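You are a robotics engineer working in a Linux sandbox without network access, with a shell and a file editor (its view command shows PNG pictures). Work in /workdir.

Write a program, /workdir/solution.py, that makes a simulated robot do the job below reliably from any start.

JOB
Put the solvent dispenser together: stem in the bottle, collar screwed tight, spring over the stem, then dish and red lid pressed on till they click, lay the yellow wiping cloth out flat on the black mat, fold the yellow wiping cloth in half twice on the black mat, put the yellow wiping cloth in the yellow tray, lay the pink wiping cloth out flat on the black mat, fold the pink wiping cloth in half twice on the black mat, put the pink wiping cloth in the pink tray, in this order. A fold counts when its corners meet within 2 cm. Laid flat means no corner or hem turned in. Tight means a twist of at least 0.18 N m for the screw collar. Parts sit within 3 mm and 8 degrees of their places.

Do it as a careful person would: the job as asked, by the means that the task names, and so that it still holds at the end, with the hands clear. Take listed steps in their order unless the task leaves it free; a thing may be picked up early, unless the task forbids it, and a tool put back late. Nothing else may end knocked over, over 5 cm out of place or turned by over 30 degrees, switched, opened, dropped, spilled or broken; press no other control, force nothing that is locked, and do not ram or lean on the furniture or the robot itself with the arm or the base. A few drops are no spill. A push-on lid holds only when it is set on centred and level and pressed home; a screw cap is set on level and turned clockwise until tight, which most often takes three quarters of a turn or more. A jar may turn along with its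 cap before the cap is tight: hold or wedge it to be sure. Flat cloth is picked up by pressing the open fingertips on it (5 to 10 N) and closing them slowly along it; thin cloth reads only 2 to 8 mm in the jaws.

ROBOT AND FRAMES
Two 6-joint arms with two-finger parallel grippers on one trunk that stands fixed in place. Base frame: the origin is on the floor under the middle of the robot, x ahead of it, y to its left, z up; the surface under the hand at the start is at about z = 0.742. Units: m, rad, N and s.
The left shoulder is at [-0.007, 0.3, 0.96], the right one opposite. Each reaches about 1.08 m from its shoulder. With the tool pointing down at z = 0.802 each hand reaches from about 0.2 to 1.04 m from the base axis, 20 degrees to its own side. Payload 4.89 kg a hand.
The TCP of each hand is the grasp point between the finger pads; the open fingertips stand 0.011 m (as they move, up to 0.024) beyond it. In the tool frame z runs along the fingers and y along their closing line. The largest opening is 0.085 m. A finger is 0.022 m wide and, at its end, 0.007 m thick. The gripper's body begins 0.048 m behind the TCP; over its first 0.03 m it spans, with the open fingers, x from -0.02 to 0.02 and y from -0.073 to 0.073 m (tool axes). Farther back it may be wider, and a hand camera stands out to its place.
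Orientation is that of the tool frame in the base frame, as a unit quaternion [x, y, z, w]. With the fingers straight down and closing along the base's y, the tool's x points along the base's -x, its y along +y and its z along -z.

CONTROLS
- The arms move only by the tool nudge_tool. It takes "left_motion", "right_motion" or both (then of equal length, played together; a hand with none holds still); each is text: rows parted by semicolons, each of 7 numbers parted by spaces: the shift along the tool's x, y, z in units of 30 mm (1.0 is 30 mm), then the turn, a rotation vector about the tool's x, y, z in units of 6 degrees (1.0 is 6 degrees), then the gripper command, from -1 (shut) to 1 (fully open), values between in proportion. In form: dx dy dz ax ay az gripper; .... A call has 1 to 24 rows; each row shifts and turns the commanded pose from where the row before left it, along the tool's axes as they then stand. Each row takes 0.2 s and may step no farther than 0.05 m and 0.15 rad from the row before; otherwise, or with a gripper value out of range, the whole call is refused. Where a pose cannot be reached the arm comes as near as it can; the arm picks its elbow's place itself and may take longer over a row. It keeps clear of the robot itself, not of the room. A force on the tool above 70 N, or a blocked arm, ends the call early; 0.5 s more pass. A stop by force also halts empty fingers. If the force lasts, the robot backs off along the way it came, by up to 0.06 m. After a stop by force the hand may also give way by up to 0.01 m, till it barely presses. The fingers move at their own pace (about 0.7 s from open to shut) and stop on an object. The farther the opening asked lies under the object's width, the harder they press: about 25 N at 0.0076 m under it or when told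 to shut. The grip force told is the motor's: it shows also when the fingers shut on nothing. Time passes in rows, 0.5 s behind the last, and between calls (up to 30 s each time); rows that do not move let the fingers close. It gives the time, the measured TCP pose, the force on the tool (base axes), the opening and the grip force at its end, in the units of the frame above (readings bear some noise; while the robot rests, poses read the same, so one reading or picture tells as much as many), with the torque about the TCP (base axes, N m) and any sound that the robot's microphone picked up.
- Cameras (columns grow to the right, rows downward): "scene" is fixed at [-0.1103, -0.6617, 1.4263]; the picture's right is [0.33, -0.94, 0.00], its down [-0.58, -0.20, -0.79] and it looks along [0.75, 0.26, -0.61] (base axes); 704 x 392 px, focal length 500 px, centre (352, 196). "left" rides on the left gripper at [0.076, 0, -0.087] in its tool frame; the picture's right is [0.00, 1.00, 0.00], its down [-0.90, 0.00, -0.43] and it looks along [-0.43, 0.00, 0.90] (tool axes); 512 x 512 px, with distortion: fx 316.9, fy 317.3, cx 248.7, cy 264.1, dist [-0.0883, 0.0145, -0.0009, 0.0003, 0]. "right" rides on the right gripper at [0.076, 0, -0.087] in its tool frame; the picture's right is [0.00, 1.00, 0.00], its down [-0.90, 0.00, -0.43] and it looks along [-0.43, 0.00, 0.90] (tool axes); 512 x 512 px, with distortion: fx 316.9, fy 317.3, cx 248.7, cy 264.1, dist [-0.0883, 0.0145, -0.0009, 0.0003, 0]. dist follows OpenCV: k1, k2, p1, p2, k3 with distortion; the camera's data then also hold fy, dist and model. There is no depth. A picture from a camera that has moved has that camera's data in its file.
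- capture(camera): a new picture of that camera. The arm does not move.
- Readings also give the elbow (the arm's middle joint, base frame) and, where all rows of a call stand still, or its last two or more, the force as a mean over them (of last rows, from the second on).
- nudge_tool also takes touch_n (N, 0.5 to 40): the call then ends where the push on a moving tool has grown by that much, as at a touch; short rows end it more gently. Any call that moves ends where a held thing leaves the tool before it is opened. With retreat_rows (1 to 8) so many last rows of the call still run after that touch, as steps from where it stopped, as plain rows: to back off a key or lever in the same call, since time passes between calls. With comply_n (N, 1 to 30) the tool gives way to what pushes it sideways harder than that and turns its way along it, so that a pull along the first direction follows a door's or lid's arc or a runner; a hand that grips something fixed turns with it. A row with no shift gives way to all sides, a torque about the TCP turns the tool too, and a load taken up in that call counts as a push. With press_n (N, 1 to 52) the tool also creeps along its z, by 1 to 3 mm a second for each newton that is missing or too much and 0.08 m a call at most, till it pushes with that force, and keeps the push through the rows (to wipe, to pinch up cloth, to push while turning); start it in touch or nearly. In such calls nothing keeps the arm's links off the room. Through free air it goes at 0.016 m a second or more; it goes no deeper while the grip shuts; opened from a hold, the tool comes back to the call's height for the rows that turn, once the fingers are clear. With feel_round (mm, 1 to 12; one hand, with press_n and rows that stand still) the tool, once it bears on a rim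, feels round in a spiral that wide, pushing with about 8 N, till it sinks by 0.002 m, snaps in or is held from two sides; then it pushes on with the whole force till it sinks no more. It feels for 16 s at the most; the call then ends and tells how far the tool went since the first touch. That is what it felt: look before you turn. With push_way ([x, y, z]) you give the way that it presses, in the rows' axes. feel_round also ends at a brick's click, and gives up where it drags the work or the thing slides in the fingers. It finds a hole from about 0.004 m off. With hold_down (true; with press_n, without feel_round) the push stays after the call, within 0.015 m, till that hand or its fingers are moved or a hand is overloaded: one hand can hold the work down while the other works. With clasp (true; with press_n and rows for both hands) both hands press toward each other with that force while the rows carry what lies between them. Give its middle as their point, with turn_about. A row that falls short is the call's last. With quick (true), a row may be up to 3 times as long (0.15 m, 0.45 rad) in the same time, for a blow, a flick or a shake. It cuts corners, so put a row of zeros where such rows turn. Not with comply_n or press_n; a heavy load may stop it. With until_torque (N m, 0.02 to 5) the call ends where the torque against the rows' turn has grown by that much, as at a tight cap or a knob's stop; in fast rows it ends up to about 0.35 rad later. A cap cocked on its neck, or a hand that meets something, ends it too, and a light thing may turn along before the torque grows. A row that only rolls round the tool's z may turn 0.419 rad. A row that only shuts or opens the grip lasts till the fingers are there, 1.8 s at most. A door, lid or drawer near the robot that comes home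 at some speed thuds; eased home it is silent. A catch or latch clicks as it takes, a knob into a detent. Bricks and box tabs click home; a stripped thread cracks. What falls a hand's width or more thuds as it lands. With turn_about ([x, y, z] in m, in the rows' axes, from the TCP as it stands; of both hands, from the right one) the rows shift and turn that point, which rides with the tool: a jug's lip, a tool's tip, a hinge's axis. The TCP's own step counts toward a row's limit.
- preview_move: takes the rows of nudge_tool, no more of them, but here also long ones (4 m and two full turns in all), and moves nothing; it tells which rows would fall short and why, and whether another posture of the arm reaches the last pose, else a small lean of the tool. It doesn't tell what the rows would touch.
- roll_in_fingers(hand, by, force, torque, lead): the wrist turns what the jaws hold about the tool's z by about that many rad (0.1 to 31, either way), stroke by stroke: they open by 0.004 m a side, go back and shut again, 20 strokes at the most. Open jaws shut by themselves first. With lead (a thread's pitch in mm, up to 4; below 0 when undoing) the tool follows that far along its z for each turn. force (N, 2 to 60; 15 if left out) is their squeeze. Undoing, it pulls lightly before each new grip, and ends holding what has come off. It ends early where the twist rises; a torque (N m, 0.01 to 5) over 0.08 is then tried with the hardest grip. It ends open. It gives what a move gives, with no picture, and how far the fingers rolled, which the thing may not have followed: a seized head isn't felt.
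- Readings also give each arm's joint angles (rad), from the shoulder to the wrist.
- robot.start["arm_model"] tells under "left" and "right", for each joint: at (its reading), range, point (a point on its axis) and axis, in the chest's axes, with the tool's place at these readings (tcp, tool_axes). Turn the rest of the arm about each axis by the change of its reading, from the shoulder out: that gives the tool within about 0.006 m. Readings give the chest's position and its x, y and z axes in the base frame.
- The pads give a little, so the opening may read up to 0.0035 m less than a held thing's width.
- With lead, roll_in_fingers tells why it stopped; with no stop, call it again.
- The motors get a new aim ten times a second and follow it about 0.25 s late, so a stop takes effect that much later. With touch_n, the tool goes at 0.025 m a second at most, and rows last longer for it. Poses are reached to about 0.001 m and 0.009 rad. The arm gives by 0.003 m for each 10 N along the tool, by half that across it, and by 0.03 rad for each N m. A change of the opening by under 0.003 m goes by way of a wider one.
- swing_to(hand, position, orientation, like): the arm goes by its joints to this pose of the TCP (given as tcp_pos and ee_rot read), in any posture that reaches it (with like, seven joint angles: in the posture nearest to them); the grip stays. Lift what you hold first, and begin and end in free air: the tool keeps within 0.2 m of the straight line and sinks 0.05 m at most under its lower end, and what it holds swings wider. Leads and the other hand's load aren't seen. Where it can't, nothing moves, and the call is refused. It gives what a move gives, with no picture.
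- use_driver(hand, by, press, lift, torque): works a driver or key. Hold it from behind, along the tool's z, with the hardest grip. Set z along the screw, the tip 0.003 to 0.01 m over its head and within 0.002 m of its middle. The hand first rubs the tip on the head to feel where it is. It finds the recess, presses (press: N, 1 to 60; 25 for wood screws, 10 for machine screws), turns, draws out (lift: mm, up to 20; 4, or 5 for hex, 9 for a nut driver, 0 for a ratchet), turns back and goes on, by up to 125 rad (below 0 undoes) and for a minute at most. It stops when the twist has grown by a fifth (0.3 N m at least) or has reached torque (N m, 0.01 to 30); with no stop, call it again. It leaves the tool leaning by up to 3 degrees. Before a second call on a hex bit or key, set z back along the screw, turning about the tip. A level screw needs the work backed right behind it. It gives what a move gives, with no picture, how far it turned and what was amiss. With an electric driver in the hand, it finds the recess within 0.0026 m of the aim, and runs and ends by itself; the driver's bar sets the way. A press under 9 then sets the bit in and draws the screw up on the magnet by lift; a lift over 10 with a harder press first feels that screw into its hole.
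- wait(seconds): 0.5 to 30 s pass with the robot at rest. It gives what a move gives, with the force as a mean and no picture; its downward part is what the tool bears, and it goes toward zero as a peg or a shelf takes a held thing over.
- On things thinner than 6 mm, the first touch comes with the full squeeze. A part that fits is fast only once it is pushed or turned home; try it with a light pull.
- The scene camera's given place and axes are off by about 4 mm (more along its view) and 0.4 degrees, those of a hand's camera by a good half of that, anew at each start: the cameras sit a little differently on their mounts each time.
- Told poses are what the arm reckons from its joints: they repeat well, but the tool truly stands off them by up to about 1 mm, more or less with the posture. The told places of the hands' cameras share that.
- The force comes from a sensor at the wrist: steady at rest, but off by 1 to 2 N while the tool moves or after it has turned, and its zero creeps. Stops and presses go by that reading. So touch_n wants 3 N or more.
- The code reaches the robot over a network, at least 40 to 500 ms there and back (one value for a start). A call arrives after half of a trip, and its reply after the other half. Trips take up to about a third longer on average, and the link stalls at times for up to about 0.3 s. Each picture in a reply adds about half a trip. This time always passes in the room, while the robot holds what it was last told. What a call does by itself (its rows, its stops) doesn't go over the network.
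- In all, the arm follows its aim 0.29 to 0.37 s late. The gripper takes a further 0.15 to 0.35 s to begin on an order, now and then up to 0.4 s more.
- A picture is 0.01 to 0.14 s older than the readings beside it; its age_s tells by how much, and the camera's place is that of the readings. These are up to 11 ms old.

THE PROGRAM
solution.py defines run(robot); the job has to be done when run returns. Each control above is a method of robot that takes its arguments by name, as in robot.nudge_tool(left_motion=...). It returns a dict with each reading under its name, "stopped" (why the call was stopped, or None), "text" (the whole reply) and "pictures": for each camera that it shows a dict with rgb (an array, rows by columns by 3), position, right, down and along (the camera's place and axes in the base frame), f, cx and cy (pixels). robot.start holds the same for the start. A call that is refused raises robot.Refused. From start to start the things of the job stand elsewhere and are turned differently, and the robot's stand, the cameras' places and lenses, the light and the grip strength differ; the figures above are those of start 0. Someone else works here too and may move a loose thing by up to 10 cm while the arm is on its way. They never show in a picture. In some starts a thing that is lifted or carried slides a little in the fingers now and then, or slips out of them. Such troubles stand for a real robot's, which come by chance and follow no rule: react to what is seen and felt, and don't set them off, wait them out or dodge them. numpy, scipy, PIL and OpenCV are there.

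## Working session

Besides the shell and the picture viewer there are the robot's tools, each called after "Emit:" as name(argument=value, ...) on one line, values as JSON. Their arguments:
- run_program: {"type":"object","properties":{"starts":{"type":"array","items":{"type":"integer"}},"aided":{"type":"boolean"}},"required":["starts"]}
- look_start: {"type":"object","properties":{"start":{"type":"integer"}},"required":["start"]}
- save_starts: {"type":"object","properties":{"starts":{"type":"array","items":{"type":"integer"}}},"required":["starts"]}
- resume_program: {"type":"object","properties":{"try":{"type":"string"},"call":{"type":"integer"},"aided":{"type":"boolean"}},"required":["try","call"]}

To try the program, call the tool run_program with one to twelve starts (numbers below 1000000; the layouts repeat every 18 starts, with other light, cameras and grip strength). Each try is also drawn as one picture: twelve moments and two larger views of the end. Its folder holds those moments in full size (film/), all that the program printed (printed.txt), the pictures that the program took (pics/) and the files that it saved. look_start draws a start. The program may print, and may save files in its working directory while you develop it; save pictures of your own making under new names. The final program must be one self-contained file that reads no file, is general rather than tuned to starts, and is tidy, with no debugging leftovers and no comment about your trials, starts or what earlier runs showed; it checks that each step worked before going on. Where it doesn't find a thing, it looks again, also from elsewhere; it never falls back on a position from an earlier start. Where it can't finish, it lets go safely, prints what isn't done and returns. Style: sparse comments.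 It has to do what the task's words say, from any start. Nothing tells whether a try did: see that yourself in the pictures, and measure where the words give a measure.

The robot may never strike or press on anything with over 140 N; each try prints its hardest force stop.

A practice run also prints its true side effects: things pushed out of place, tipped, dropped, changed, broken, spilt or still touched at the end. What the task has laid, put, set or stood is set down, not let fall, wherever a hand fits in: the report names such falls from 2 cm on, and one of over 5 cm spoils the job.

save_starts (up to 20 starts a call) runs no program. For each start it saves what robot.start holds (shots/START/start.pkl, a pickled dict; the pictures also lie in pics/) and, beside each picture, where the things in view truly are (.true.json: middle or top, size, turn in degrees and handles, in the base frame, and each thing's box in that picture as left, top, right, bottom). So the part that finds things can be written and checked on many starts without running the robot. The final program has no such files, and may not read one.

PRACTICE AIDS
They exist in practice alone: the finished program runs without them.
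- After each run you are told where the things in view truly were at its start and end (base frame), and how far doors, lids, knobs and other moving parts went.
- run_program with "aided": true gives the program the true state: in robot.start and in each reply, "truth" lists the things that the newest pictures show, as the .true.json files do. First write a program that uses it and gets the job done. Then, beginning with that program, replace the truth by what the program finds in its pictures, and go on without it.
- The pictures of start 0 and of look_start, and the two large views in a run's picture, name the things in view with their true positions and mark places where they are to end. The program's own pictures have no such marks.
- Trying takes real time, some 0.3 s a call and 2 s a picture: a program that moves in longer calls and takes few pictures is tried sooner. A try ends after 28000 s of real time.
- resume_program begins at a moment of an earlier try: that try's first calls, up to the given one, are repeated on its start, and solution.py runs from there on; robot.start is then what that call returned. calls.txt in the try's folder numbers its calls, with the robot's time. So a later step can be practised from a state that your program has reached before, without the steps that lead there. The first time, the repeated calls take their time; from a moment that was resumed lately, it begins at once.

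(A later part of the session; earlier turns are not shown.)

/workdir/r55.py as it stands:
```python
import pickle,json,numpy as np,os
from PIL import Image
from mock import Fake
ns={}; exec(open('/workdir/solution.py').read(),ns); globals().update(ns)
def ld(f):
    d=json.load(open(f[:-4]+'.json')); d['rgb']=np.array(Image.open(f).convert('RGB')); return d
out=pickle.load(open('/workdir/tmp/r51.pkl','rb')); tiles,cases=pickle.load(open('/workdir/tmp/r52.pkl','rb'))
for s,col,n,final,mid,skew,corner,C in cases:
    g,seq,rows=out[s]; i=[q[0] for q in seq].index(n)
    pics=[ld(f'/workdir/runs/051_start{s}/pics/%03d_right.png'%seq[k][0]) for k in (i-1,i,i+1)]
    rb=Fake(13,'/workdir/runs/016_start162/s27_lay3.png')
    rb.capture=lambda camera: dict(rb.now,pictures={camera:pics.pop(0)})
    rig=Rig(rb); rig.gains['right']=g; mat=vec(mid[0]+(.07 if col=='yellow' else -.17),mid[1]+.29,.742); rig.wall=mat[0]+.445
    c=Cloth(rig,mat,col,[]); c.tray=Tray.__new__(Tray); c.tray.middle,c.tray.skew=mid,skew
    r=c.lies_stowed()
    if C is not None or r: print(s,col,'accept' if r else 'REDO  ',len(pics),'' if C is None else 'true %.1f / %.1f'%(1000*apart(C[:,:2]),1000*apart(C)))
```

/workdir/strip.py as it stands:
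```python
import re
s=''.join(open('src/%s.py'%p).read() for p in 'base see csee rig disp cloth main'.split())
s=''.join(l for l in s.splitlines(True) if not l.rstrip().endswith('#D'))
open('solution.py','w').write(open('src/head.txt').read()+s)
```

```bash
cd /workdir && python3 strip.py && cmp solution.py sol_final2.py && echo "solution.py = final build" && wc -l solution.py && grep -c -E "class Again|MODEL =|#D" solution.py; grep -c "^def run" solution.py; grep -n "TIME_LIMIT" solution.py; diff sol_final1.py solution.py | grep -c '^[<>]'; python3 r55.py | awk '{print $3}' | sort | uniq -c; python3 t12.py 2>&1 | grep -c -E "Traceback|Error"; tail -22 solution.py
```

```text
solution.py = final build
1785 solution.py
0
1
16:TIME_LIMIT = 5700
677:        if self.now["time_s"] > TIME_LIMIT:
1745:        most = MEET - 0.0025 * (self.rig.now["time_s"] < TIME_LIMIT / 3)
19
     11 REDO
     11 accept
0
    for hand in HANDS:
        p, R = rig.pose(hand)
        rig.grip(hand, min(GAP_MAX, rig.gap(hand) + 0.03))
        rig.move(hand, rig.leaning(hand, at(p, max(p[2], 0.96)), R, rig.gap(hand)), PARK[hand])


def run(robot):
    rig = Rig(robot)
    todo = ["the dispenser", "the yellow cloth", "the pink cloth"]
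    try:
        dispenser = Dispenser(rig, find_the_mat(rig))
        dispenser.assemble()
        todo.pop(0)
        for colour in ("yellow", "pink"):
            Cloth(rig, dispenser.mat, colour, dispenser.towers()).put_away()
            todo.pop(0)
    except Trouble as why:
        print("Not done: %s, because %s." % (", ".join(todo), why))
    try:
        clear_hands(rig)
    except Trouble as why:
        print("The hands are not clear, because %s." % why)
```

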